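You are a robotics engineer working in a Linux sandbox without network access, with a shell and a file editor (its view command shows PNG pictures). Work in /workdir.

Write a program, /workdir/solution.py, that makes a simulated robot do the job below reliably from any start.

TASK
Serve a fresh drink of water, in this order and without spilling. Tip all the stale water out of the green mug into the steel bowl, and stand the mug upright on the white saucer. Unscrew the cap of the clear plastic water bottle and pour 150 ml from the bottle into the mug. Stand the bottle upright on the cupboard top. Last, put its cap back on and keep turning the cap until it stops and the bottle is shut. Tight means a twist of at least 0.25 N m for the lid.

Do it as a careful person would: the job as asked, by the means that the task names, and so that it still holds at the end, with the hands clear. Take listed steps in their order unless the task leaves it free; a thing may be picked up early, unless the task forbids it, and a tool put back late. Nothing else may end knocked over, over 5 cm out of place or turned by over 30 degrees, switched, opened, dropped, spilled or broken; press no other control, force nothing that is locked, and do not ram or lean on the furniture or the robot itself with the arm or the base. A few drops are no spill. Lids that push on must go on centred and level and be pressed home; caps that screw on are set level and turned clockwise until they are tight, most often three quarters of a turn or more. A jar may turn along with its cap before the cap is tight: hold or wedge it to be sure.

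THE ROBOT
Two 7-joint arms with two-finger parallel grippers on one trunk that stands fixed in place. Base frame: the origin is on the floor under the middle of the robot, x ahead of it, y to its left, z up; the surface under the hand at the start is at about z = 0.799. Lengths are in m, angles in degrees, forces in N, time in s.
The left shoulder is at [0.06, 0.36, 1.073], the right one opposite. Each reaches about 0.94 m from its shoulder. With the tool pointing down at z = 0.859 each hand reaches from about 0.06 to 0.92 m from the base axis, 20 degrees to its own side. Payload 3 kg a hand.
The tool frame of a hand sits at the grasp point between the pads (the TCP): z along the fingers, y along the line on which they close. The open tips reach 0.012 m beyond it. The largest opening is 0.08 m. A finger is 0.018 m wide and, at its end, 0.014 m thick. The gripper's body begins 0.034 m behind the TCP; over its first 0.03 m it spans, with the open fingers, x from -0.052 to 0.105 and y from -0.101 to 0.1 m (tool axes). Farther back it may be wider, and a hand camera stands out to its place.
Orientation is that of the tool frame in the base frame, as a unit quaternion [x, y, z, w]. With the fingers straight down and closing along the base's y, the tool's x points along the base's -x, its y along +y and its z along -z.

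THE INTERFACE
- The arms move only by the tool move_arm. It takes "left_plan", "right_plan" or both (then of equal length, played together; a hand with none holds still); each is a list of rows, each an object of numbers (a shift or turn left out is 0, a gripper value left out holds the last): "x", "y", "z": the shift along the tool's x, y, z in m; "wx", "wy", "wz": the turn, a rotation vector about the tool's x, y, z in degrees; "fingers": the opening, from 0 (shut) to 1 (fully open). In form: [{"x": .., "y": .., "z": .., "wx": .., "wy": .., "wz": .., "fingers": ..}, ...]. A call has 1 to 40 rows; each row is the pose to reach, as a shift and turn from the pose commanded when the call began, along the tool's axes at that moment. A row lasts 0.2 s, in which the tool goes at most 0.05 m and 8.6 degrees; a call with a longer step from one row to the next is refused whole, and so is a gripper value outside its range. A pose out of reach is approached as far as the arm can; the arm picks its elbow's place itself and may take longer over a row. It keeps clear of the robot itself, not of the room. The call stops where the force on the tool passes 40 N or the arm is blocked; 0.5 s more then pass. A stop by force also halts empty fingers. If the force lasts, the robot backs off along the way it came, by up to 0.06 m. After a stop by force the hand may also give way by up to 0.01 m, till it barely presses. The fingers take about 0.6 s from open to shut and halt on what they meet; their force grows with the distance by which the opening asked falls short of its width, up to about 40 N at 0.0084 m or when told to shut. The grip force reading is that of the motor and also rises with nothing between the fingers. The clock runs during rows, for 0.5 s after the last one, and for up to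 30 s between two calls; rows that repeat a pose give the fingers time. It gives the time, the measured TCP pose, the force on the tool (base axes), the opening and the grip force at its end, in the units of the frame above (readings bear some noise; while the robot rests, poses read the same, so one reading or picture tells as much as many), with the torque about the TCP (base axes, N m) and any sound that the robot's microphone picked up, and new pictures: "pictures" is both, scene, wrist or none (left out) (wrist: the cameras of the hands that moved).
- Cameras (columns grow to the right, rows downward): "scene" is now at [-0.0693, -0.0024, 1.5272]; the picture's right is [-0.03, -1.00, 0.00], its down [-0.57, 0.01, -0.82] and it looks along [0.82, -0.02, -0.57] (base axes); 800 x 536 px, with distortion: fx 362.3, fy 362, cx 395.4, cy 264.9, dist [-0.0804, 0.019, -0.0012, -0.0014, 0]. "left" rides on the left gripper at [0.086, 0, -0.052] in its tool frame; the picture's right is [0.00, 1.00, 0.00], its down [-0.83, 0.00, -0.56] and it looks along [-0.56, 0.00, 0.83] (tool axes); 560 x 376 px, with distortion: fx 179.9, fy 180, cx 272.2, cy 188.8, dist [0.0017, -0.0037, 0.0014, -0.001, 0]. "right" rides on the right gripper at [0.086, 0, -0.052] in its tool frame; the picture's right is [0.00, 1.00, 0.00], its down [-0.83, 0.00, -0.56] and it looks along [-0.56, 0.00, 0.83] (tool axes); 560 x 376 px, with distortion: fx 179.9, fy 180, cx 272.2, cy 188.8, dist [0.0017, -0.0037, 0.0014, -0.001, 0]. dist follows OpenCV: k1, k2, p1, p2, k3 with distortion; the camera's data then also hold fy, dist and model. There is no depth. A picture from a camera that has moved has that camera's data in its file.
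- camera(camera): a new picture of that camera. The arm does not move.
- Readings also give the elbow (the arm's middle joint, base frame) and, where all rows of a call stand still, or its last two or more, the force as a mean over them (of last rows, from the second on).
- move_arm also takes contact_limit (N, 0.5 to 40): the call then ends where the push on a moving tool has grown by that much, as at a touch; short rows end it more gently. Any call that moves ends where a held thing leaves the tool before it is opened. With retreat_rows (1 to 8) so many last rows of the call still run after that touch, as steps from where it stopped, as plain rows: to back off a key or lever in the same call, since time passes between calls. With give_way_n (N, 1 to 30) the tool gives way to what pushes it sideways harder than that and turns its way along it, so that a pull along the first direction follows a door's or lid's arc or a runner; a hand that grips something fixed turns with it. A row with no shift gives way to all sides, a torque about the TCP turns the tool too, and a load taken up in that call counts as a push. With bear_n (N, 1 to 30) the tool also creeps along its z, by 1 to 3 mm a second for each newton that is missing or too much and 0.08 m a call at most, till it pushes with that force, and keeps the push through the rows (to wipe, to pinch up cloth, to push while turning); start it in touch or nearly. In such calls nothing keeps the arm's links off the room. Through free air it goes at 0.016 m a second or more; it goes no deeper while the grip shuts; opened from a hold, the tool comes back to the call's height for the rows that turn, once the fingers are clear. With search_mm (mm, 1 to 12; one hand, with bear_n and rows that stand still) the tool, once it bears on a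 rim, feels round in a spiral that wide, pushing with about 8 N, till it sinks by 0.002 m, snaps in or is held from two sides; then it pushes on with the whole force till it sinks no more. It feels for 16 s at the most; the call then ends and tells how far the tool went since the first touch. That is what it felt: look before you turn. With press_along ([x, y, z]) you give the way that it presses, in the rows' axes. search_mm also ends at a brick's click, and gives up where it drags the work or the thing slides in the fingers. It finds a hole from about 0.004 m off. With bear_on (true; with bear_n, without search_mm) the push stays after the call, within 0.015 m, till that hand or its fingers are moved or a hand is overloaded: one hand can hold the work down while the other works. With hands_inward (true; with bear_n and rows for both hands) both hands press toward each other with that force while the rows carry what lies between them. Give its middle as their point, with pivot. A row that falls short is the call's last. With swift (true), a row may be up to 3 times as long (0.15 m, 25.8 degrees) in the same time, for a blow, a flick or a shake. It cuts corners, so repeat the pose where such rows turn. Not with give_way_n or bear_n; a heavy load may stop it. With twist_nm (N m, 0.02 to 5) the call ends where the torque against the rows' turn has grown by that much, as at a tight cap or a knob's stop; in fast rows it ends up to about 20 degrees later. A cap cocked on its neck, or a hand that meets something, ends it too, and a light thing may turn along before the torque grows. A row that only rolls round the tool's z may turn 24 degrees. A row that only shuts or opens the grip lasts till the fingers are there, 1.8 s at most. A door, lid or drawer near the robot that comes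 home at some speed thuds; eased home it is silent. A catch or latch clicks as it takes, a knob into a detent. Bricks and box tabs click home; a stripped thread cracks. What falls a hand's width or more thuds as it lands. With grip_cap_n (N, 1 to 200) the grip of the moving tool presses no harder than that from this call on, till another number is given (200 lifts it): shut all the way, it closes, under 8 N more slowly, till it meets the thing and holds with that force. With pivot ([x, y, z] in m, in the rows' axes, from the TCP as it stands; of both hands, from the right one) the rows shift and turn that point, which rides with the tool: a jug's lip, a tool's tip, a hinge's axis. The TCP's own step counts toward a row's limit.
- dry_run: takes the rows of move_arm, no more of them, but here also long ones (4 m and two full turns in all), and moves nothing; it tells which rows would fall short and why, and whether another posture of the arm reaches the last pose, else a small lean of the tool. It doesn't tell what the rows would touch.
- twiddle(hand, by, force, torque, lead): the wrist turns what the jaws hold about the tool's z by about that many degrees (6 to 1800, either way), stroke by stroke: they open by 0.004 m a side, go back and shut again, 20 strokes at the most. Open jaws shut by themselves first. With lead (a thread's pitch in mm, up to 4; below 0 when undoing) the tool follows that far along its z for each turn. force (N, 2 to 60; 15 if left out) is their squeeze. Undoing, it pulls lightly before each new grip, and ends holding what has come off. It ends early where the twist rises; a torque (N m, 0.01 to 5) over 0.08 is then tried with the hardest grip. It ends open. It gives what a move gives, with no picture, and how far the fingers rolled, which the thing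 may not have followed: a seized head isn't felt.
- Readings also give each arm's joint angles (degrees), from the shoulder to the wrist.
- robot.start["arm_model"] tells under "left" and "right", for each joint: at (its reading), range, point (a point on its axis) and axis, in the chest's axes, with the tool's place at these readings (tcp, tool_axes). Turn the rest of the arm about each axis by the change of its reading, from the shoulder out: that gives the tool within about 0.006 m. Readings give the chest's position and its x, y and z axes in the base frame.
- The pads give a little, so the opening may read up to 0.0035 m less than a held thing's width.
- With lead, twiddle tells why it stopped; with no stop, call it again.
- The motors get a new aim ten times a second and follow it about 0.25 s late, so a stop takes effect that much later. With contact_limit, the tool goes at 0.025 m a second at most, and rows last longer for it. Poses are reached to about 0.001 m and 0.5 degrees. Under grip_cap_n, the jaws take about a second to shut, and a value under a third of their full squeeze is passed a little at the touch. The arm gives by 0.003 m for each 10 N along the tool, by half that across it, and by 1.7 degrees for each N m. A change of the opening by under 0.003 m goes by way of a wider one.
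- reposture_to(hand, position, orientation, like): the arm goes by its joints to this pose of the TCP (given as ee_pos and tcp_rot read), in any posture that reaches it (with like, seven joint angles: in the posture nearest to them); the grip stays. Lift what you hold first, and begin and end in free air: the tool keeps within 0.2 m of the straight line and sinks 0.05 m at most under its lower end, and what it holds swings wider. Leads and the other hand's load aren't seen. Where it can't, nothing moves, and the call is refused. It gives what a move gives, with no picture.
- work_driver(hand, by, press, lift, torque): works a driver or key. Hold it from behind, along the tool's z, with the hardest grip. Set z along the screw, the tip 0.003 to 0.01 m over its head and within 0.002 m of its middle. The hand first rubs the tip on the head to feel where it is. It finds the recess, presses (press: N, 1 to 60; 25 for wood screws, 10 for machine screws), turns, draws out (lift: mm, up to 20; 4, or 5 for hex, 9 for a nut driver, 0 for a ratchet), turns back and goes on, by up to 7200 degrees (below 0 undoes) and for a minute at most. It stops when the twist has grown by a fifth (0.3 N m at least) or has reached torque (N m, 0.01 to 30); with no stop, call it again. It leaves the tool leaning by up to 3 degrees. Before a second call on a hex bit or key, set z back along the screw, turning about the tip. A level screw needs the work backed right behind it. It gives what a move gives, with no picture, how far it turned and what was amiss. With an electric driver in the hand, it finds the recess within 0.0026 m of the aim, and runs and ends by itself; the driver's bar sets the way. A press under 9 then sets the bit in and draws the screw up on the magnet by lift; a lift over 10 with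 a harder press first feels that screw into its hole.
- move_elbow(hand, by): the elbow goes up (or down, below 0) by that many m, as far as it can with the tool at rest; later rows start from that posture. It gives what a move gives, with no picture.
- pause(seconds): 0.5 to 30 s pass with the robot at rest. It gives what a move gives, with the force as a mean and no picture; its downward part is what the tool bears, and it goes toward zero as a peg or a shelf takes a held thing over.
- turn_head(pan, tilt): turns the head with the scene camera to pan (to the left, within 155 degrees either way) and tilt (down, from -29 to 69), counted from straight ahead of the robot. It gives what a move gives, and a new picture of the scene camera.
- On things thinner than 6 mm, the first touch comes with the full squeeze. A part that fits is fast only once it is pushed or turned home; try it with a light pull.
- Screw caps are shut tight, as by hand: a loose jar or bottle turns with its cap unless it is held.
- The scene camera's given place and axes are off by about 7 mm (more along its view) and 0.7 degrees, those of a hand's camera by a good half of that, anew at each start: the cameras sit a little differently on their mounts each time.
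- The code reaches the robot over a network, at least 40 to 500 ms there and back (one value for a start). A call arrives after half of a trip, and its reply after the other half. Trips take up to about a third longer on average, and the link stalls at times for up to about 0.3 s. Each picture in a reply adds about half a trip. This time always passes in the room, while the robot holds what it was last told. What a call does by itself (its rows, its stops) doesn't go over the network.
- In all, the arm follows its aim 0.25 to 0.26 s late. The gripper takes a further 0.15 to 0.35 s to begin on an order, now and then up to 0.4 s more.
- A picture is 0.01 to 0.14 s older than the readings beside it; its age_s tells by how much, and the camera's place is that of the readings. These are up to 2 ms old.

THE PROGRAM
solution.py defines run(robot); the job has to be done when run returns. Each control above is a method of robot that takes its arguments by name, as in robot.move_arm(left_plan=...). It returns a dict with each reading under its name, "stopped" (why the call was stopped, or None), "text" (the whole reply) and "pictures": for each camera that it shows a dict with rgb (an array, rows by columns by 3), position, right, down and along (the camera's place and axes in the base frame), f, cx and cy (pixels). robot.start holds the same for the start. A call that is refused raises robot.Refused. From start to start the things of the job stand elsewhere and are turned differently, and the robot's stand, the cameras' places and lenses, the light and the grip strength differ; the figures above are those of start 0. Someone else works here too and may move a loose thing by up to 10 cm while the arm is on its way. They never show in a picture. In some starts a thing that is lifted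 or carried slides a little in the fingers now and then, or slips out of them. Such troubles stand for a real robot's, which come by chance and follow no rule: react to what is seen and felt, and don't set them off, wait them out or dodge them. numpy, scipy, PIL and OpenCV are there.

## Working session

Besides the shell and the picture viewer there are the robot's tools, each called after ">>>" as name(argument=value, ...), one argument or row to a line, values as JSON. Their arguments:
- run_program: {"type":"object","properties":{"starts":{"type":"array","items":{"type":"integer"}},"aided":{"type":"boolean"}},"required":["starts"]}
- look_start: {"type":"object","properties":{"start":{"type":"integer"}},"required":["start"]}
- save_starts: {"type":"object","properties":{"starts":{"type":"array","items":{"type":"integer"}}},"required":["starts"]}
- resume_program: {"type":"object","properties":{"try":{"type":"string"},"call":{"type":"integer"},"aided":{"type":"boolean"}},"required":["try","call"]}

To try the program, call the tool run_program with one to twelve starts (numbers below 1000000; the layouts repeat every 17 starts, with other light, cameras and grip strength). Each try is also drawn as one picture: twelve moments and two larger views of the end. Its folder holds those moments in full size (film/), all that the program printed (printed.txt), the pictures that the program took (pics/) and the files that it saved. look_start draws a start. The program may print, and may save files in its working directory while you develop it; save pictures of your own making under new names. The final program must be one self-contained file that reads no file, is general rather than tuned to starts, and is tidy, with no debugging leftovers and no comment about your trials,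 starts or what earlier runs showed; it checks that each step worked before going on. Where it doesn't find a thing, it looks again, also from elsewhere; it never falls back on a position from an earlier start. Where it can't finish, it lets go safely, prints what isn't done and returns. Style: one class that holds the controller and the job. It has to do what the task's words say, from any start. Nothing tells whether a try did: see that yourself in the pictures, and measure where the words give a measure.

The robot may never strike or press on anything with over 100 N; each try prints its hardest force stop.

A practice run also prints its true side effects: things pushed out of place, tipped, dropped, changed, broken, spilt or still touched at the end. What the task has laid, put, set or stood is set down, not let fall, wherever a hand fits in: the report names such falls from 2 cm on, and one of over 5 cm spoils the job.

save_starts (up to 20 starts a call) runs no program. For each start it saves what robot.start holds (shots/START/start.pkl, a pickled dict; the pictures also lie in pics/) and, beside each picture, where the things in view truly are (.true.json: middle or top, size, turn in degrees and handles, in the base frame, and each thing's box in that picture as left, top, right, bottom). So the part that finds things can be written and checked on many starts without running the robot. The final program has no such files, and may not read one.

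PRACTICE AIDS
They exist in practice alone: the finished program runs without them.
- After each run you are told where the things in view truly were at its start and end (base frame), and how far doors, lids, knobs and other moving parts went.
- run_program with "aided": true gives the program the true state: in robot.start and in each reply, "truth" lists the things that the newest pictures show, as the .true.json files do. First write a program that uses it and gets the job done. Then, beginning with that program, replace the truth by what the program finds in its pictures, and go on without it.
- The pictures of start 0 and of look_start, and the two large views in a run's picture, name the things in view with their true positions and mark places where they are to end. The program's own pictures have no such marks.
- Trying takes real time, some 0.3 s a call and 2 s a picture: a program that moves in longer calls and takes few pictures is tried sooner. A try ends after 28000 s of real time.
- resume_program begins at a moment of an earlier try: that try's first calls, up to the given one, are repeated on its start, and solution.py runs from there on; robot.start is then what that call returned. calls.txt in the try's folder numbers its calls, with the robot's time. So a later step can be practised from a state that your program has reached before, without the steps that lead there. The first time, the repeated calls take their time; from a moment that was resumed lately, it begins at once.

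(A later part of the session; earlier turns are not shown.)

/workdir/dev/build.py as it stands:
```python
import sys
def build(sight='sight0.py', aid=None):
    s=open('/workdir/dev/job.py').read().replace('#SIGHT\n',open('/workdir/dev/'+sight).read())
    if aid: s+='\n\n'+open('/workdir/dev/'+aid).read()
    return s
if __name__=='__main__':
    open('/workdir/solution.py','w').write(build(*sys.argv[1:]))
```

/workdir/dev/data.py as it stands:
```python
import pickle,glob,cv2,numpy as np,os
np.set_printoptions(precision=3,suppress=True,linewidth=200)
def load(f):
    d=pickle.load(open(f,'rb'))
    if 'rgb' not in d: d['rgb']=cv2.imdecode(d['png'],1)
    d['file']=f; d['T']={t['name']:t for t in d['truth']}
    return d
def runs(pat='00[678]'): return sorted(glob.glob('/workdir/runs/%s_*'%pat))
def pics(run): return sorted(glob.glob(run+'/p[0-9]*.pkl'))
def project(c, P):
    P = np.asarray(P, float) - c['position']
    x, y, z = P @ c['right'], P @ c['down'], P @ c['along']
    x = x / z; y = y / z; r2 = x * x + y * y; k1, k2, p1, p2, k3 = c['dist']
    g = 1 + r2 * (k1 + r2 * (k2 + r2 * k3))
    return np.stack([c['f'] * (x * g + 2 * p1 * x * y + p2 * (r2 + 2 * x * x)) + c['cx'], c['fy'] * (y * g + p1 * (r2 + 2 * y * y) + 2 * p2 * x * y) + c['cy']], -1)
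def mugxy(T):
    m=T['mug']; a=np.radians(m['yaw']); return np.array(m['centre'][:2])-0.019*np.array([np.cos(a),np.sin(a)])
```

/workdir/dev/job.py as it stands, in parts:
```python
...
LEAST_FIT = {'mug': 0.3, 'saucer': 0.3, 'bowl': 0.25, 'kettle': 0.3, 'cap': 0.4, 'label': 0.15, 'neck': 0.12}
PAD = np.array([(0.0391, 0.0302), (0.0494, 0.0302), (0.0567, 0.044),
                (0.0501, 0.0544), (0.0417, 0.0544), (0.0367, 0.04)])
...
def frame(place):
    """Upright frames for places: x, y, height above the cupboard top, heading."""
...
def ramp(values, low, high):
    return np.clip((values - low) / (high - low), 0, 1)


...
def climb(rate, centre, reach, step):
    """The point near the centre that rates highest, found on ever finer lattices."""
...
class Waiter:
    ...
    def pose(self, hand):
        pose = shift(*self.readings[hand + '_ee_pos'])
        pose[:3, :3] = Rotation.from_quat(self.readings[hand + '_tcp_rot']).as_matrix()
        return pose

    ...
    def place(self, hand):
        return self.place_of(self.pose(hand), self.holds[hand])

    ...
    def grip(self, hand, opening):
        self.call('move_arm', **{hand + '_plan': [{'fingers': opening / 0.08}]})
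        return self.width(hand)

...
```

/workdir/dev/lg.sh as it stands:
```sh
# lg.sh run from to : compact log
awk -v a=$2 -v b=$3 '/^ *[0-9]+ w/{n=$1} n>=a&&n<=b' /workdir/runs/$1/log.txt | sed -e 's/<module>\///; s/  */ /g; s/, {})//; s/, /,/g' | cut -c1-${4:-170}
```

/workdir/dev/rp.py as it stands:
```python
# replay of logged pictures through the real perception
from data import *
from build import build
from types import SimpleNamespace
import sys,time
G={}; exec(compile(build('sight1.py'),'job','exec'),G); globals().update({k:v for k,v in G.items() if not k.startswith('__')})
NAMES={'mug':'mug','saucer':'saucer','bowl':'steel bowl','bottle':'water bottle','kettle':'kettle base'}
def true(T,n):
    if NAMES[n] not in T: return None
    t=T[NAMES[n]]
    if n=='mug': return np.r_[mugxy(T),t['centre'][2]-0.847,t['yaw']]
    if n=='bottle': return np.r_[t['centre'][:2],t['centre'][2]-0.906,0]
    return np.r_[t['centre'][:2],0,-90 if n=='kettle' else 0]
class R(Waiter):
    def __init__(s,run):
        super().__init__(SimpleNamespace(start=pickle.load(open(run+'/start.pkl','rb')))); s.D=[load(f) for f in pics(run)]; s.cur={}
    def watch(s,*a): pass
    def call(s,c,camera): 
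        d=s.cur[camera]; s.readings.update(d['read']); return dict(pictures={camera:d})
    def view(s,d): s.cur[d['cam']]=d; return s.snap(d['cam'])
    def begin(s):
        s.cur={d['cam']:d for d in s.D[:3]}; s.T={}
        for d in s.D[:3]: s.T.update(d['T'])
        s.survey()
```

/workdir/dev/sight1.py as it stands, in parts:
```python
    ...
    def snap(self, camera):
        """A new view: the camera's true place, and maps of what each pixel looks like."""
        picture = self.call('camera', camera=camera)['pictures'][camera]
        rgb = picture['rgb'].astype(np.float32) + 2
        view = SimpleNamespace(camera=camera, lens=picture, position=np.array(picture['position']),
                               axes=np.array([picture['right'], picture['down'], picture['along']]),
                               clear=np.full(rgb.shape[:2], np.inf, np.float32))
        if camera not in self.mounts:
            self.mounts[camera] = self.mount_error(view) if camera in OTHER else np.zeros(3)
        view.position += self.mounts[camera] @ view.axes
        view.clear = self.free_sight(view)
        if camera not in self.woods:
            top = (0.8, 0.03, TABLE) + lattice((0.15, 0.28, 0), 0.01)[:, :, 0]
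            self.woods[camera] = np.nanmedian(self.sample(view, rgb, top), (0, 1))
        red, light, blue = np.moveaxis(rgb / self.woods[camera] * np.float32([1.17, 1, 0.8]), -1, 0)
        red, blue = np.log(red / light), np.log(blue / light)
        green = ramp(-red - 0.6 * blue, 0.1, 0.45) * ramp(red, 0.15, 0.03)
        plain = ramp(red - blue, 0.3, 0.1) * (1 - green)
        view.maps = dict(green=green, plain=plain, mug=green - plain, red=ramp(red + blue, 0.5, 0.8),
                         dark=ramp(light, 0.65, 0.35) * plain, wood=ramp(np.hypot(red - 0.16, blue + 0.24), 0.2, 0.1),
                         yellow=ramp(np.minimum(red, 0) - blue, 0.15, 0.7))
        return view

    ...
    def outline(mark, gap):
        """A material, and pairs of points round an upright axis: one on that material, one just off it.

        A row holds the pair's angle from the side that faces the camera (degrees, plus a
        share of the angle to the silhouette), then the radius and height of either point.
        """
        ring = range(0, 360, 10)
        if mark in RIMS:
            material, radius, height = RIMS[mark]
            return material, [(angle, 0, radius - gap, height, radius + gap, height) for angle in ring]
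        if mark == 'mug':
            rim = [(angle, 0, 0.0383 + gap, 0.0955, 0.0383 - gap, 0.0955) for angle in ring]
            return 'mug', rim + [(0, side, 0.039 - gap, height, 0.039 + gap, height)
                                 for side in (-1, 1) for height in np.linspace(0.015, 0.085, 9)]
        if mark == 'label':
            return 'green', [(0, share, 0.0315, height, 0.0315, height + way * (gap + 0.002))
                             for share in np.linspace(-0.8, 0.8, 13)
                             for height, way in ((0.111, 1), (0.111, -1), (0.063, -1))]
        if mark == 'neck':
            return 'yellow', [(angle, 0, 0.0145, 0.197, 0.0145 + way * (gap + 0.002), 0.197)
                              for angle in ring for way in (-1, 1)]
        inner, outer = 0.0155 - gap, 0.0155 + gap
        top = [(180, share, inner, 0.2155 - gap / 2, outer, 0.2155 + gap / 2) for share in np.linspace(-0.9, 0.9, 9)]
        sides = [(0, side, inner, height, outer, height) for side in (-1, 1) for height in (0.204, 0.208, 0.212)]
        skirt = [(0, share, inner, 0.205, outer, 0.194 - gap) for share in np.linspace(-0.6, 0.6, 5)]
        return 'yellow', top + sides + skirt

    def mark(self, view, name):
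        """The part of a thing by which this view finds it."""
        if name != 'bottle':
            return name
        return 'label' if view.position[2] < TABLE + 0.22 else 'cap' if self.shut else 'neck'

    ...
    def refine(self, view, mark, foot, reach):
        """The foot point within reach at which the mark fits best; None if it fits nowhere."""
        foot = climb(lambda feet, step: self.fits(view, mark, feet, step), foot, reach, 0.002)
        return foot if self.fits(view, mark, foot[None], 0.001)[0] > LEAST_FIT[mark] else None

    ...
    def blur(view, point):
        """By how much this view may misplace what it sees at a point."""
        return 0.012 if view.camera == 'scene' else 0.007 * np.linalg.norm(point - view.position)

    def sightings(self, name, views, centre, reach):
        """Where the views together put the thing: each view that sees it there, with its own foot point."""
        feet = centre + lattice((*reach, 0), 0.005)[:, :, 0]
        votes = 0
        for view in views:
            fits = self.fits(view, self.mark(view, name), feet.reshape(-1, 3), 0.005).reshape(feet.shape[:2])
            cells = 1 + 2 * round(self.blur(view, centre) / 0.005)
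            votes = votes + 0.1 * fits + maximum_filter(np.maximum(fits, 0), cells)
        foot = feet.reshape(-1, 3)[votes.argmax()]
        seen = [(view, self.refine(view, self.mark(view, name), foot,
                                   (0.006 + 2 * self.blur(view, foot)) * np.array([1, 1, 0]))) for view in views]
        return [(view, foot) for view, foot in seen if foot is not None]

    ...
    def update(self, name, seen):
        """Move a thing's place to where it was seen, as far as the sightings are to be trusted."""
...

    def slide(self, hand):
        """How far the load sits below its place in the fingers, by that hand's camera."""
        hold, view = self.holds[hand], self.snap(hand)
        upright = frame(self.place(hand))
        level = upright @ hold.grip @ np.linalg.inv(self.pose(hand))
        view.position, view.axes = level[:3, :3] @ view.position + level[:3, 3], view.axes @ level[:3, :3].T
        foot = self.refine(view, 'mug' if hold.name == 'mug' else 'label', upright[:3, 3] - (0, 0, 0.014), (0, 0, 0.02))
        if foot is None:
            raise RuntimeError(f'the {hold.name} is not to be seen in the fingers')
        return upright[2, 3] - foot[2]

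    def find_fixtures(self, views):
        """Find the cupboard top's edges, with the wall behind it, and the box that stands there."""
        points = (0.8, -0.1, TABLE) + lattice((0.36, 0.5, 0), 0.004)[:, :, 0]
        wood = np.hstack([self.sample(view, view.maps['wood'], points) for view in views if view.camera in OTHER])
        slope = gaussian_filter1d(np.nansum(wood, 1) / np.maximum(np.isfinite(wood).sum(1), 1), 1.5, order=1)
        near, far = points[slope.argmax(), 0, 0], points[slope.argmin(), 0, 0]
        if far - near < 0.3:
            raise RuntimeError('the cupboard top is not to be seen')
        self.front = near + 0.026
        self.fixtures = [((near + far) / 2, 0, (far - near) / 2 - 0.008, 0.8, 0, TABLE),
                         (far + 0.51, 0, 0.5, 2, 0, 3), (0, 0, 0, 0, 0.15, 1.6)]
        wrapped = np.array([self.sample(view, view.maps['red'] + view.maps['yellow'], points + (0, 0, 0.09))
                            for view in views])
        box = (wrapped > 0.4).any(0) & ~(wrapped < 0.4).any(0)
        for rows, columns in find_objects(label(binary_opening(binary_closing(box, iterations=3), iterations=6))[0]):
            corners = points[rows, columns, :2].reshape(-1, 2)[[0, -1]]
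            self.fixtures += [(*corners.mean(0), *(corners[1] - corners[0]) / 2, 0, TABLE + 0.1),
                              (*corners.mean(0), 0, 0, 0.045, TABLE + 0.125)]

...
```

View /workdir/dev/v/a.png

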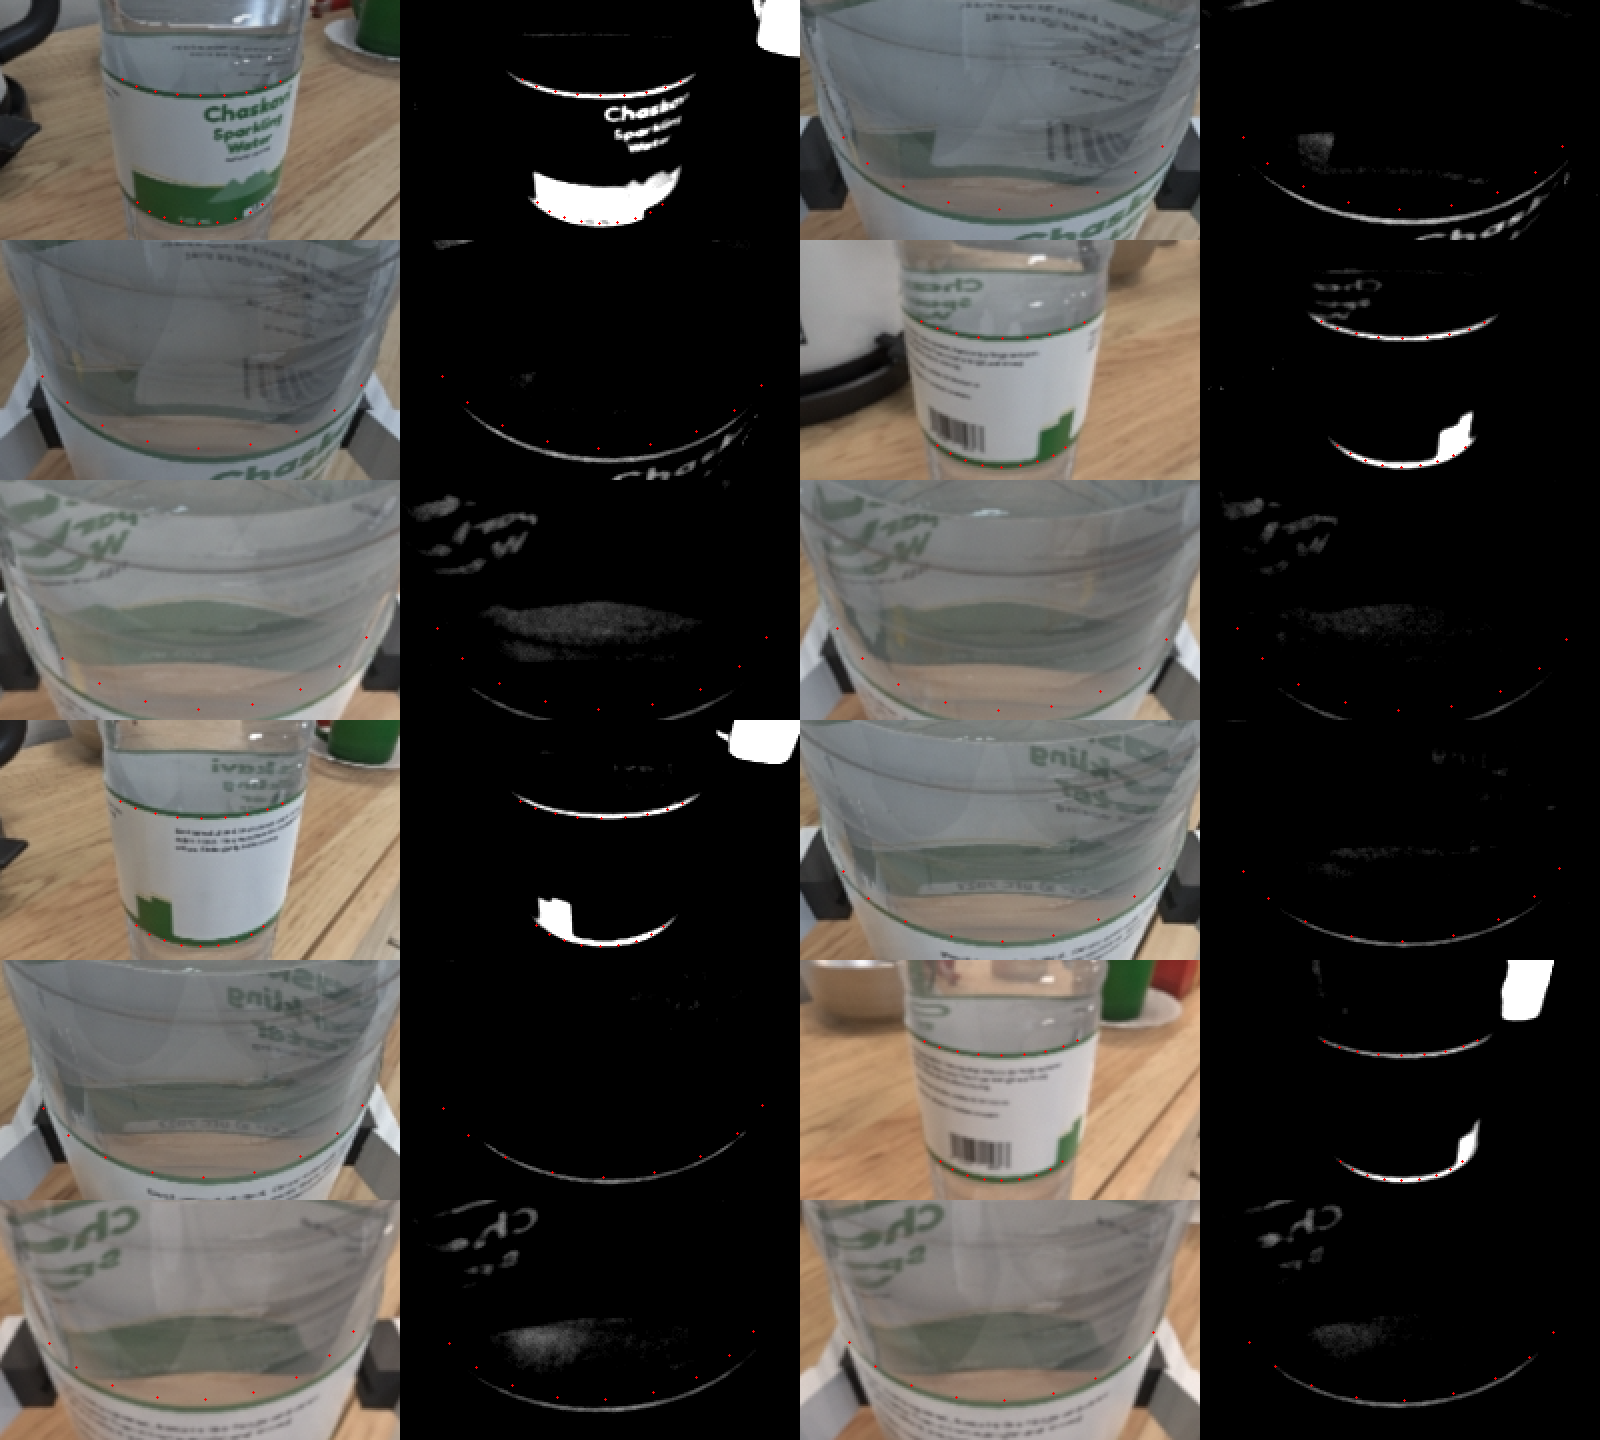

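```bash
cd /workdir/dev; export OMP_NUM_THREADS=1; python3 - <<'EOF'
s=open('sight1.py').read()
s=s.replace('''        green = ramp(-red - 0.6 * blue, 0.1, 0.45) * ramp(red, 0.15, 0.03)
''','''        tint = (-red - 0.6 * blue) * ramp(red, 0.15, 0.03)
        green = ramp(tint, 0.1, 0.45)
''')
s=s.replace('''view.maps = dict(green=green, plain=plain, mug=green - plain, red=ramp(red + blue, 0.5, 0.8),''','''view.maps = dict(green=green, plain=plain, mug=green - plain, ink=ramp(tint, 0.05, 0.25),
                         red=ramp(red + blue, 0.5, 0.8),''')
s=s.replace("return 'green', [(0, share, 0.0315","return 'ink', [(0, share, 0.0315")
s=s.replace('''            return 'mug', rim + [(0, side, 0.039 - gap, height, 0.039 + gap, height)
                                 for side in (-1, 1) for height in np.linspace(0.015, 0.085, 9)]
''','''            sides = [(0, side, 0.039 - gap, height, 0.039 + gap, height)
                     for side in (-1, 1) for height in np.linspace(0.015, 0.085, 9)]
            foot = [(0, share, 0.038 - gap, 0.002 + gap, 0.038 + gap, 0.002 - gap) for share in np.linspace(-0.7, 0.7, 10)]
            return 'mug', rim + sides + foot
''')
s=s.replace("foot = climb(lambda feet, step: self.fits(view, mark, feet, step), foot, reach, 0.002)","step = 0.0007 if mark in THIN else 0.002\n        foot = climb(lambda feet, step: self.fits(view, mark, feet, step), foot, reach, step)")
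s=s.replace('''        votes = 0
        for view in views:
            fits = self.fits(view, self.mark(view, name), feet.reshape(-1, 3), 0.005).reshape(feet.shape[:2])
            cells = 1 + 2 * round(self.blur(view, centre) / 0.005)
            votes = votes + 0.1 * fits + maximum_filter(np.maximum(fits, 0), cells)
''','''        votes = 0.15 * np.exp(-np.linalg.norm(feet - centre, axis=-1) / 0.03)
        for view in views:
            if self.mark(view, name) not in THIN:
                fits = self.fits(view, self.mark(view, name), feet.reshape(-1, 3), 0.005).reshape(votes.shape)
                cells = 1 + 2 * round(self.blur(view, centre) / 0.005)
                votes += 0.1 * fits + maximum_filter(np.maximum(fits, 0), cells)
''')
a=s.index("    def slide(self"); b=s.index("    def find_fixtures")
s=s[:a]+'''    def seat(self, hand, guess, reach):
        """Where that hand's camera sees its load, counted from where the hold has it; or None."""
        hold, view = self.holds[hand], self.snap(hand)
        inward = hold.grip @ np.linalg.inv(self.pose(hand))
        view.position, view.axes = inward[:3, :3] @ view.position + inward[:3, 3], view.axes @ inward[:3, :3].T
        return self.refine(view, 'mug' if hold.name == 'mug' else 'label', guess, reach)

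'''+s[b:]
open('sight1.py','w').write(s)
j=open('job.py').read()
j=j.replace("PAD = np.array","THIN = ('label', 'neck')    # marks that only serve to make a known place exact\nPAD = np.array",1)
open('job.py','w').write(j)
EOF
cat > t7.py <<'EOF'
# in-hand measurement
from rp import *
for run in runs(sys.argv[1]):
    W=R(run); T={}; ref={}
    for i,d in enumerate(W.D):
        T.update(d['T']); v=W.view(d); h=d['cam']
        if h=='scene': continue
        H=SimpleNamespace(**d['holds'][h]); W.holds[h]=H; name=H.name
        if not name:
            for n in ('mug','bottle'):
                if NAMES[n] in T and np.linalg.norm(true(T,n)[:2]-W.place(h)[:2])<0.008 and abs(W.place(h)[2])<0.01 and np.linalg.norm(W.pose(h)[:2,3]-true(T,n)[:2])<0.04 and W.pose(h)[2,3]<0.89: name=n
            if not name: continue
        held=H.name; H.name=name; t=true(T,name); e=(np.linalg.inv(frame(W.place(h)))@frame(t))[:3,3]
        m='mug' if name=='mug' else 'label'; LEAST_FIT[m]=0
        def fit(p):
            v=W.snap(h); I=H.grip@np.linalg.inv(W.pose(h)); v.position,v.axes=I[:3,:3]@v.position+I[:3,3],v.axes@I[:3,:3].T; return W.fits(v,m,p[None],.001)[0]
        if not held:
            p=ref[name]=W.seat(h,np.zeros(3),(.006,.004,0)); k='ref '
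        else: p=W.seat(h,ref[name]-(0,0,.014),(0,.002,.02)); k='held'
        if p is None: print('none'); continue
        q=W.seat(h,p-(0,0,.014),(0,.002,.02)); f2=W.seat(h,p+(0,0,.02),(0,.002,.012))
        print(d['file'][18:-4].ljust(20),name.ljust(6),k,'w%.3f'%H.opening,'true',(e*1000).round(1),'seen',(p*1000).round(1),'fit %.2f'%fit(p),'redo %.1f'%((q-p)[2]*1000),'false %.2f'%(fit(f2) if f2 is not None else 0))
EOF
python3 t7.py '00[67]' > /tmp/a.txt & python3 t7.py 008 > /tmp/b.txt; wait; cat /tmp/a.txt /tmp/b.txt | sed 's/  */ /g' | sort -k2,4 | cut -c6-
```

```text
18/p073_left bottle held w0.060 true [-0.5 -0.5 0.9] seen [-1. -0.4 -2.5] fit 0.47 redo -0.0 false 0.05
19/p074_left bottle held w0.060 true [ 1.4 0.1 -0.2] seen [-2.1 0. 4.9] fit 0.21 redo 0.0 false 0.09
20/p055_left bottle held w0.060 true [ 3.3 -0.3 -0.4] seen [0.7 0.7 1.7] fit 0.33 redo 0.0 false 0.03
21/p072_left bottle held w0.060 true [1. 0.5 0.4] seen [-2.1 -0.3 1.7] fit 0.36 redo 0.0 false 0.02
22/p072_left bottle held w0.060 true [-1.1 0.1 0.9] seen [-1. 0.4 -1. ] fit 0.48 redo -0.0 false 0.08
23/p055_left bottle held w0.060 true [0.3 0.9 0.8] seen [-0.7 -1. -1.1] fit 0.51 redo 0.0 false 0.06
25/p073_left bottle held w0.060 true [-2.4 0.2 0.8] seen [-0.4 0.7 -7.4] fit 0.31 redo -0.0 false 0.01
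26/p072_left bottle held w0.060 true [-1. -0.3 0.4] seen [-2.1 0. 0.4] fit 0.45 redo -0.0 false 0.10
27/p075_left bottle held w0.060 true [-0.1 -0.2 -0.4] seen [-0.7 0. 1. ] fit 0.38 redo 0.0 false 0.11
28/p056_left bottle held w0.060 true [ 0.7 -0.1 0.1] seen [-1. 0.3 0. ] fit 0.28 redo 0.0 false 0.08
29/p118_left bottle held w0.060 true [ 0.5 0.3 -0. ] seen [-2.1 -0.7 3.8] fit 0.28 redo -0.0 false 0.06
30/p054_left bottle held w0.060 true [-1.1 -0.2 0.7] seen [-1.4 -0.4 1. ] fit 0.38 redo 0.0 false 0.04
31/p073_left bottle held w0.060 true [-1.5 0.1 0.3] seen [-1.8 1. 2.4] fit 0.17 redo -0.0 false 0.07
32/p096_left bottle held w0.060 true [-0.3 -0.3 0.5] seen [-1.8 -0.4 2.8] fit 0.32 redo 0.0 false 0.06
33/p073_left bottle held w0.060 true [-1.7 -0.6 -0.2] seen [-4.9 -0.7 2.8] fit 0.37 redo 0.0 false 0.03
34/p072_left bottle held w0.060 true [-0.5 -0.1 0.5] seen [-0.4 -0.3 0. ] fit 0.39 redo 0.0 false 0.04
35/p075_left bottle held w0.060 true [ 0.2 0.2 -0.2] seen [-1.4 1. 2.1] fit 0.21 redo 0.0 false 0.04
17/p059_left bottle ref w0.080 true [-0.8 1.4 -0.3] seen [-2.1 0.7 0. ] fit 0.59 redo -0.3 false 0.09
18/p064_left bottle ref w0.080 true [-0.4 -0. 0.5] seen [-1. -0.7 0. ] fit 0.51 redo 0.0 false 0.08
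19/p065_left bottle ref w0.080 true [-0.1 -0.5 -0. ] seen [-2.1 -0.7 0. ] fit 0.43 redo 0.0 false 0.05
20/p046_left bottle ref w0.080 true [1.8 0.1 1.7] seen [0.7 0.4 0. ] fit 0.38 redo 0.0 false 0.04
21/p063_left bottle ref w0.080 true [-0. -1.3 -0.8] seen [-2.1 -1.7 0. ] fit 0.53 redo 0.0 false 0.06
22/p063_left bottle ref w0.080 true [-0.9 -0.2 -0. ] seen [-1. 0. 0.] fit 0.49 redo 0.0 false 0.07
23/p046_left bottle ref w0.080 true [-0.1 0.1 0.6] seen [-0.7 -0.7 0. ] fit 0.40 redo 0.0 false 0.06
25/p064_left bottle ref w0.080 true [ 0.4 -0.6 -0.6] seen [-0.4 -1.8 0. ] fit 0.47 redo -0.3 false 0.04
26/p063_left bottle ref w0.080 true [-0.7 0.3 0.7] seen [-2.1 0. 0. ] fit 0.47 redo 0.0 false 0.10
27/p066_left bottle ref w0.080 true [-0.3 1.8 -0.4] seen [-0.7 0.7 0. ] fit 0.44 redo -0.3 false 0.12
28/p047_left bottle ref w0.080 true [0.4 0.8 0.9] seen [-1. 1. 0.] fit 0.29 redo 0.3 false 0.10
29/p109_left bottle ref w0.080 true [-0.4 -0.3 -0.8] seen [-2.1 -1.4 0. ] fit 0.46 redo 0.0 false 0.04
30/p045_left bottle ref w0.080 true [-0.7 1. -0.5] seen [-1.4 0. 0. ] fit 0.34 redo -0.3 false 0.06
31/p064_left bottle ref w0.080 true [-1.6 1.6 0.5] seen [-1.8 1.7 0. ] fit 0.17 redo 0.3 false 0.02
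32/p087_left bottle ref w0.080 true [-0.4 0.3 0.7] seen [-1.8 -0.4 0. ] fit 0.33 redo 0.3 false 0.08
33/p064_left bottle ref w0.080 true [-2.4 1.1 -1.7] seen [-4.9 1.7 0. ] fit 0.42 redo -0.3 false 0.07
34/p063_left bottle ref w0.080 true [-0.4 -0.6 0.3] seen [-0.4 -1.7 0. ] fit 0.44 redo 0.0 false 0.08
35/p066_left bottle ref w0.080 true [-0.9 0.1 0.6] seen [-1.4 0. 0. ] fit 0.30 redo 0.0 false 0.05
17/p036_right mug held w0.078 true [0.1 1.7 1. ] seen [0.2 1.8 1. ] fit 0.96 redo -0.0 false 0.34
18/p039_right mug held w0.078 true [1.3 0.7 1.3] seen [2.3 0.5 1. ] fit 0.96 redo -0.0 false 0.42
18/p043_right mug held w0.078 true [1.4 0.7 2. ] seen [2.3 0.2 1.5] fit 0.75 redo -0.0 false 0.12
19/p040_right mug held w0.078 true [-0.5 0.6 -0.3] seen [-0.5 -0.2 -0.5] fit 0.96 redo -0.0 false 0.31
19/p044_right mug held w0.078 true [-1.2 1.2 0.9] seen [-0.5 -1. -1.2] fit 0.58 redo 0.0 false 0.11
20/p021_right mug held w0.078 true [-0.3 2.3 1.6] seen [1.5 0.5 1. ] fit 0.52 redo -0.0 false 0.08
20/p025_right mug held w0.078 true [0.2 1.1 0.5] seen [ 1.5 -1.8 -1.8] fit 0.53 redo 0.0 false 0.45
21/p038_right mug held w0.078 true [0.9 0.3 1.1] seen [1.5 1.3 0.5] fit 0.90 redo 0.0 false 0.45
21/p042_right mug held w0.078 true [ 1. -0.4 1.6] seen [1.5 0.2 0.5] fit 0.82 redo 0.0 false 0.47
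22/p038_right mug held w0.078 true [-0.2 -0.9 -0.3] seen [ 1.5 0. -1.2] fit 1.03 redo 0.0 false 0.51
22/p042_right mug held w0.078 true [-1.2 -0.5 -1.3] seen [ 1.5 0.5 -2.5] fit 0.46 redo -0.0 false 0.40
23/p021_right mug held w0.078 true [ 0.9 -1. 0.8] seen [1. 0.2 1. ] fit 1.00 redo -0.0 false 0.15
23/p025_right mug held w0.078 true [ 0.3 -1. 1.2] seen [1. 0. 0.2] fit 0.87 redo -0.2 false 0.44
24/p061_right mug held w0.078 true [-0.8 -0.3 0.5] seen [0. 0.2 1. ] fit 0.85 redo -0.0 false 0.35
25/p039_right mug held w0.078 true [2. 0.5 0.4] seen [3.5 1. 0.2] fit 0.99 redo 0.0 false 0.48
25/p043_right mug held w0.078 true [ 2.2 -0.8 0.6] seen [ 3.5 0.5 -0.8] fit 0.85 redo -0.0 false 0.55
26/p038_right mug held w0.078 true [-0.5 -0. -0.4] seen [ 0.2 -0.2 -0.8] fit 0.86 redo -0.0 false 0.32
26/p042_right mug held w0.078 true [-0.8 0.5 -0.1] seen [ 0.2 0.5 -0.8] fit 0.88 redo -0.0 false 0.45
27/p041_right mug held w0.078 true [ 0.3 1.6 -0.7] seen [0.2 0.5 0. ] fit 1.04 redo 0.0 false 0.47
27/p045_right mug held w0.078 true [ 0.3 0.8 -0.2] seen [ 0.2 -0.2 -0.2] fit 0.78 redo -0.0 false 0.47
28/p022_right mug held w0.078 true [ 0.6 0.9 -0.2] seen [0.2 1.5 0. ] fit 0.91 redo 0.0 false 0.44
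28/p026_right mug held w0.078 true [ 0.4 -0.4 -0.7] seen [ 0.2 0.5 -1.2] fit 0.80 redo 0.0 false 0.56
29/p039_right mug held w0.078 true [ -2.6 -1.4 -24.5] seen [ 0. -1.5 -26.8] fit 0.46 redo -0.0 false 0.12
29/p084_right mug held w0.078 true [0.5 0.2 1.5] seen [ 1. -0.2 1.2] fit 0.89 redo -0.0 false 0.50
29/p088_right mug held w0.078 true [ 0.1 -0.2 1.5] seen [1. 0. 1.] fit 0.81 redo -0.0 false 0.47
30/p020_right mug held w0.078 true [ 0.4 -0.6 -0.3] seen [0.2 0.5 0.2] fit 1.03 redo 0.0 false 0.14
30/p024_right mug held w0.078 true [ 0.3 -1. -1.4] seen [ 0.2 0. -1.2] fit 0.84 redo 0.0 false 0.19
31/p039_right mug held w0.078 true [-0.3 0.6 0.5] seen [ 2.8 1. -1. ] fit 0.95 redo 0.0 false 0.32
31/p043_right mug held w0.078 true [0.1 0.9 0.8] seen [ 2.8 0. -1.2] fit 0.76 redo 0.0 false 0.29
32/p062_right mug held w0.078 true [ 1.3 -0.4 0.3] seen [2.3 0.5 0.8] fit 0.86 redo 0.0 false 0.46
32/p066_right mug held w0.078 true [ 1.7 -0.7 1.3] seen [2.3 0.5 0.5] fit 0.79 redo 0.0 false 0.52
33/p039_right mug held w0.078 true [-0.4 1.7 -0.6] seen [ 0.2 1.7 -1.2] fit 1.01 redo 0.0 false 0.41
33/p043_right mug held w0.078 true [-0.1 -0. -0.2] seen [ 0.2 0.2 -1.5] fit 0.88 redo 0.0 false 0.41
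34/p038_right mug held w0.078 true [-0.6 1.3 0.8] seen [ 0. 0. -0.5] fit 1.00 redo -0.0 false 0.44
34/p042_right mug held w0.078 true [-0.6 0.2 1.3] seen [ 0. -0.5 0. ] fit 0.85 redo 0.0 false 0.42
35/p041_right mug held w0.078 true [0.5 0.4 0.7] seen [ 2. -0.2 0.8] fit 0.89 redo 0.0 false 0.24
35/p045_right mug held w0.078 true [1.3 0.6 0.7] seen [2. 0. 0.5] fit 0.73 redo 0.0 false 0.12
17/p014_right mug ref w0.036 true [1.5 0.5 1.9] seen [ 6.5 -3.3 0. ] fit 0.50 redo 0.2 false 0.19
18/p014_left mug ref w0.036 true [ 0.2 -0.7 -0.3] seen [4.2 1.2 0. ] fit 0.80 redo 0.2 false 0.38
19/p015_left mug ref w0.036 true [-0.1 -0.1 0.5] seen [4.5 0.2 0. ] fit 0.48 redo 1.2 false 0.46
21/p014_right mug ref w0.036 true [-0.5 0.4 -0.8] seen [1.8 0.2 0. ] fit 0.64 redo -0.2 false 0.34
22/p014_right mug ref w0.036 true [-0.5 0.1 1.1] seen [ 3.5 -0.8 0. ] fit 0.84 redo 0.0 false 0.44
24/p014_left mug ref w0.036 true [ 0.1 0.6 -0.4] seen [1.2 0.8 0. ] fit 0.77 redo 0.0 false 0.36
24/p036_left mug ref w0.036 true [-0.3 0.6 1.2] seen [2. 3. 0.] fit 0.48 redo 1.8 false 0.32
25/p014_left mug ref w0.036 true [2.1 0.6 2.2] seen [5. 2.8 0. ] fit 0.41 redo 2.8 false 0.72
26/p014_right mug ref w0.036 true [ 1.3 -0.5 -0.2] seen [ 3.3 -1.2 0. ] fit 0.45 redo 2.0 false 0.71
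27/p016_left mug ref w0.036 true [ 1.8 -0.7 -0.1] seen [5.2 0. 0. ] fit 0.64 redo 0.0 false 0.38
29/p015_right mug ref w0.036 true [ 0.9 -0.4 1.5] seen [ 5. -2. 0.] fit 0.68 redo 0.2 false 0.26
29/p060_right mug ref w0.036 true [-0.2 -0.6 -0.1] seen [ 2.3 -2.8 0. ] fit 0.47 redo 1.5 false 0.55
31/p014_left mug ref w0.036 true [ 0.1 -0.5 0.5] seen [2.8 2. 0. ] fit 0.72 redo 0.0 false 0.45
32/p014_right mug ref w0.036 true [ 0.8 -2.7 -1.8] seen [ 3.3 -3.3 0. ] fit 0.48 redo -2.0 false 0.48
32/p038_right mug ref w0.036 true [-0.7 1.4 -0.4] seen [-0.2 -0.8 0. ] fit 0.80 redo 0.0 false 0.47
33/p015_right mug ref w0.036 true [-0.9 -0.7 2.4] seen [ 3.3 -5. 0. ] fit 0.43 redo 0.0 false 0.23
34/p014_right mug ref w0.036 true [0.9 0.2 0.8] seen [3.3 0.2 0. ] fit 0.59 redo 0.2 false 0.27
35/p016_left mug ref w0.036 true [0.5 0.5 0.6] seen [5. 3. 0.] fit 0.59 redo 0.0 false 0.36
17/p030_right mug ref w0.080 true [ 0.1 -0.4 0.3] seen [0.2 0. 0. ] fit 0.77 redo 1.2 false 0.64
18/p033_right mug ref w0.080 true [1.1 0.3 1.3] seen [ 2.3 -0.2 0. ] fit 0.78 redo 1.0 false 0.61
19/p034_right mug ref w0.080 true [-0.9 0.2 0. ] seen [-0.5 -1.2 0. ] fit 0.98 redo 0.0 false 0.36
20/p015_right mug ref w0.080 true [0.9 1.5 0. ] seen [1.5 0. 0. ] fit 0.90 redo 0.2 false 0.15
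21/p032_right mug ref w0.080 true [0.8 0.6 0.9] seen [1.5 1.2 0. ] fit 0.84 redo 1.0 false 0.54
22/p032_right mug ref w0.080 true [ 0.1 -0.2 0.2] seen [1.5 0.8 0. ] fit 1.01 redo 0.0 false 0.46
23/p015_right mug ref w0.080 true [0.5 0.6 0.3] seen [1. 1.2 0. ] fit 0.88 redo 0.8 false 0.46
24/p055_right mug ref w0.080 true [-0.6 -0.3 0.7] seen [0. 0.5 0. ] fit 0.82 redo 1.0 false 0.51
25/p033_right mug ref w0.080 true [ 2. -0.8 0.3] seen [ 3.5 -0.2 0. ] fit 0.89 redo 0.5 false 0.50
26/p032_right mug ref w0.080 true [-0.6 1.7 -0.9] seen [0.2 1.5 0. ] fit 0.91 redo -0.5 false 0.36
27/p035_right mug ref w0.080 true [-0.3 0.1 -0.4] seen [ 0.2 -0.5 0. ] fit 0.95 redo 0.2 false 0.46
28/p016_right mug ref w0.080 true [-0.7 0.3 -0.4] seen [0.2 1.5 0. ] fit 0.89 redo 0.5 false 0.41
29/p033_right mug ref w0.080 true [-1.1 -1. -0. ] seen [0. 0.2 0. ] fit 0.85 redo -0.2 false 0.08
29/p078_right mug ref w0.080 true [ 0.4 -0.6 1.8] seen [ 1. -0.8 0. ] fit 0.69 redo 2.0 false 0.82
30/p014_right mug ref w0.080 true [-0.1 -0.3 -0.7] seen [0.2 0.5 0. ] fit 1.01 redo 0.2 false 0.10
31/p033_right mug ref w0.080 true [0.6 1.1 0.8] seen [2.8 0. 0. ] fit 0.97 redo 0.2 false 0.41
32/p056_right mug ref w0.080 true [ 1.3 -0.3 1.6] seen [2.3 0.8 0. ] fit 0.76 redo 1.2 false 0.60
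33/p033_right mug ref w0.080 true [-0.1 0.2 -0.4] seen [0.2 0.8 0. ] fit 0.77 redo -1.0 false 0.36
34/p032_right mug ref w0.080 true [-0.5 0.3 0.7] seen [0. 0. 0.] fit 0.99 redo 0.2 false 0.40
35/p035_right mug ref w0.080 true [ 0.9 0.6 -0.2] seen [2. 0. 0.] fit 0.86 redo 0.5 false 0.05
```

```bash
cd /workdir/dev; cat ../runs/006_start17/printed.txt | cut -c1-220 | tail -22; bash lg.sh 006_start17 69 76 200; bash lg.sh 006_start17 103 122 200; python3 -c "
import pickle;s=pickle.load(open('../runs/006_start17/start.pkl','rb'));print(s['arm_model']['right']['range'])"
```

```text
tilt 80 poured 62.18144750254846
tilt 82.50910149992718 poured 93.78185524974516
tilt 84.11533420707732 poured 136.59531090723755
tilt 84.75365273530412 poured 141.6921508664628
tilt 85.14926459880589 poured 146.78899082568807
after 150.8664627930683
seat 0.007399999999999851
search 0.007600000000000051
turn 0.006599999999999939 None
turn 0.005600000000000049 None
turn 0.0045999999999999375 stopped in row 9 (right hand): the torque grew by the amount asked; the commanded pose is now the measured one
head pan, tilt: [21.2, 31.0]
fingers rolled: 2.0
strokes: 2
stopped: the twist at the wrist rose to the torque asked for 0.006000000000000005
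 69 w 359 t 151.8 move_arm serve_water/unscrew/travel r p[0.6439,0.0742,1.0517] q[12,40,37,70,-23,77,2] F[0.4,-0.1,0.0] w0.0600
 70 w 361 t 151.8 camera serve_water/unscrew/look 
 water bottle ([0.645,0.076,0.906],-6.0,0
 71 w 364 t 153.2 move_arm serve_water/unscrew r p[0.6447,0.0763,1.0409] q[12,41,36,71,-24,76,3] F[-0.5,1.2,0.7] w0.0600
 72 w 368 t 155.0 move_arm serve_water/unscrew r p[0.6454,0.0762,1.0151] q[12,42,36,73,-24,73,3] F[-0.3,0.0,0.0] w0.0600
 73 w 372 t 156.9 move_arm serve_water/unscrew/grip r p[0.6453,0.0762,1.0156] q[12,42,36,73,-24,73,3] F[-0.7,1.1,0.6] w0.0304
 water bottle ([0.645,0.076,0.907],-6.0,0
 74 w 436 t 180.3 twiddle serve_water/unscrew r p[0.6442,0.0753,1.0243] q[2,49,56,72,-39,78,-190] F[-0.9,0.1,0.2] w0.0306 STOP it has come off its thread and is still held | fingers rolled: -380.0 | s
 water bottle ([0.645,0.076,0.907],-5.0,0
 lid ([0.644,0.075,1.019],14.0,0
 75 w 442 t 182.3 move_arm serve_water/unscrew r p[0.644,0.0754,1.0545] q[2,48,56,69,-38,82,-191] F[-0.7,-0.6,0.4] w0.0306
 lid ([0.644,0.075,1.049],14.0,0
 76 w 444 t 182.3 camera serve_water/unscrew/look_at_neck 
 lid ([0.644,0.075,1.048],14.0,0
103 w1336 t 381.3 move_arm serve_water/stand_bottle/travel l p[0.6441,0.0772,0.8953] q[2,32,16,126,141,66,8] F[0.7,-0.1,-2.4] w0.0577
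 water bottle ([0.644,0.077,0.932],-5.0,0
104 w1346 t 384.4 move_arm serve_water/stand_bottle/set_down l p[0.6446,0.0772,0.8702] q[2,36,15,124,141,68,6] F[-0.3,0.3,-2.3] w0.0577 STOP stopped in row 11 (left hand): the force on the tool change
 water bottle ([0.645,0.077,0.907],-5.0,0
105 w1349 t 385.8 move_arm serve_water/stand_bottle/grip l p[0.6437,0.0766,0.8701] q[2,36,15,124,141,68,6] F[0.5,-0.2,0.2] w0.0798
 water bottle ([0.645,0.077,0.906],-5.0,0
106 w1351 t 386.8 move_arm serve_water/stand_bottle l p[0.6447,0.0769,0.8697] q[2,36,15,124,141,68,6] F[0.7,0.3,-0.5] w0.0798
107 w1356 t 388.7 move_arm serve_water/stand_bottle/grip l p[0.6447,0.077,0.8697] q[2,36,15,124,141,68,6] F[-0.4,-0.3,1.1] w0.0577
108 w1378 t 396.1 move_arm serve_water/screw_on/travel r p[0.6444,0.0761,1.0533] q[4,46,53,69,-36,81,-192] F[0.6,-0.5,-0.2] w0.0303
 water bottle ([0.645,0.077,0.907],-5.0,0
 lid ([0.644,0.076,1.043],15.0,0
109 w1380 t 396.1 camera serve_water/screw_on/look_at_neck 
 lid ([0.644,0.076,1.044],15.0,0
110 w1383 t 397.7 move_arm serve_water/screw_on r p[0.6434,0.0772,1.0358] q[4,47,52,71,-36,78,-192] F[-0.3,-0.3,0.4] w0.0303
 water bottle ([0.645,0.077,0.906],-5.0,0
 lid ([0.643,0.077,1.026],15.0,0
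111 w1391 t 400.3 move_arm serve_water/screw_on r p[0.645,0.0772,1.023] q[4,48,52,71,-36,78,-192] F[0.2,-0.8,0.2] w0.0303 STOP stopped in row 9 (right hand): the force on the tool changed by as much a
 water bottle ([0.645,0.077,0.907],-5.0,0
 lid ([0.645,0.077,1.013],15.0,0
112 w1449 t 417.7 move_arm serve_water/screw_on r p[0.6449,0.0715,1.0232] q[2,46,52,74,-35,76,-192] F[-0.4,5.9,7.9] w0.0303 | the right tool went since the first touch: [-0.0002,-0.0058,0.0004]
 water bottle ([0.645,0.074,0.907],-5.0,1
 lid ([0.645,0.072,1.013],16.0,1
113 w1460 t 420.3 move_arm serve_water/screw_on r p[0.6446,0.0712,1.0222] q[10,40,37,75,-24,72,-107] F[0.4,5.8,5.7] w0.0303
 lid ([0.645,0.071,1.012],-75.0,1
114 w1471 t 423.0 move_arm serve_water/screw_on r p[0.6446,0.0706,1.0212] q[20,37,22,75,-13,70,-22] F[-1.2,5.7,5.1] w0.0303
 water bottle ([0.645,0.074,0.907],-5.0,2
 lid ([0.644,0.071,1.012],-165.0,2
115 w1482 t 425.8 move_arm serve_water/screw_on r p[0.6448,0.0716,1.0202] q[30,35,8,76,-4,69,62] F[0.1,1.7,-0.7] w0.0303 STOP stopped in row 9 (right hand): the torque grew by the amount asked; the co
 water bottle ([0.645,0.074,0.907],-6.0,1
 lid ([0.645,0.072,1.01],107.0,1
116 w1488 t 427.7 move_arm serve_water/screw_on r p[0.6453,0.0714,1.0217] q[30,35,8,76,-4,69,61] F[0.5,-0.4,-2.8] w0.0303 STOP stopped in row 5 (right hand): the force on the tool changed by as much a
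 water bottle ([0.645,0.074,0.908],-5.0,1
 lid ([0.645,0.072,1.012],107.0,1
117 w1491 t 428.7 move_arm serve_water/screw_on r p[0.645,0.072,1.0211] q[31,35,8,76,-4,69,62] F[-0.3,-0.4,0.4] w0.0303
 lid ([0.645,0.072,1.011],107.0,1
118 w1522 t 441.5 twiddle serve_water/screw_on r p[0.6453,0.0716,1.0216] q[31,35,7,76,-3,69,68] F[0.3,0.2,0.7] w0.0475 STOP the twist at the wrist rose to the torque asked for | fingers rolled: 2.0 | 
 water bottle ([0.645,0.073,0.908],-6.0,1
 lid ([0.645,0.071,1.012],103.0,1
119 w1525 t 442.9 move_arm serve_water/let_go/grip r p[0.6454,0.0716,1.0215] q[31,35,7,76,-3,69,68] F[-0.9,0.1,0.7] w0.0800
120 w1530 t 444.7 move_arm serve_water/let_go r p[0.645,0.0704,1.0815] q[32,34,7,69,-3,77,68] F[0.3,1.3,-0.4] w0.0800
121 w1536 t 447.1 move_arm serve_water/rise/travel r p[0.6054,0.046,1.1995] q[32,25,7,65,-3,90,68] F[0.8,0.4,1.1] w0.0800
122 w1539 t 448.4 move_arm serve_water/let_go/grip l p[0.6453,0.0742,0.8722] q[2,36,15,124,140,68,6] F[1.4,0.6,-1.2] w0.0796
 water bottle ([0.645,0.075,0.906],-6.0,0
 lid ([0.645,0.075,1.01],103.0,0
[[-164.0, 164.0], [-99.0, 99.0], [-164.0, 164.0], [6.0, 174.0], [-164.0, 164.0], [-33.0, 179.0], [-209.0, 119.0]]
```

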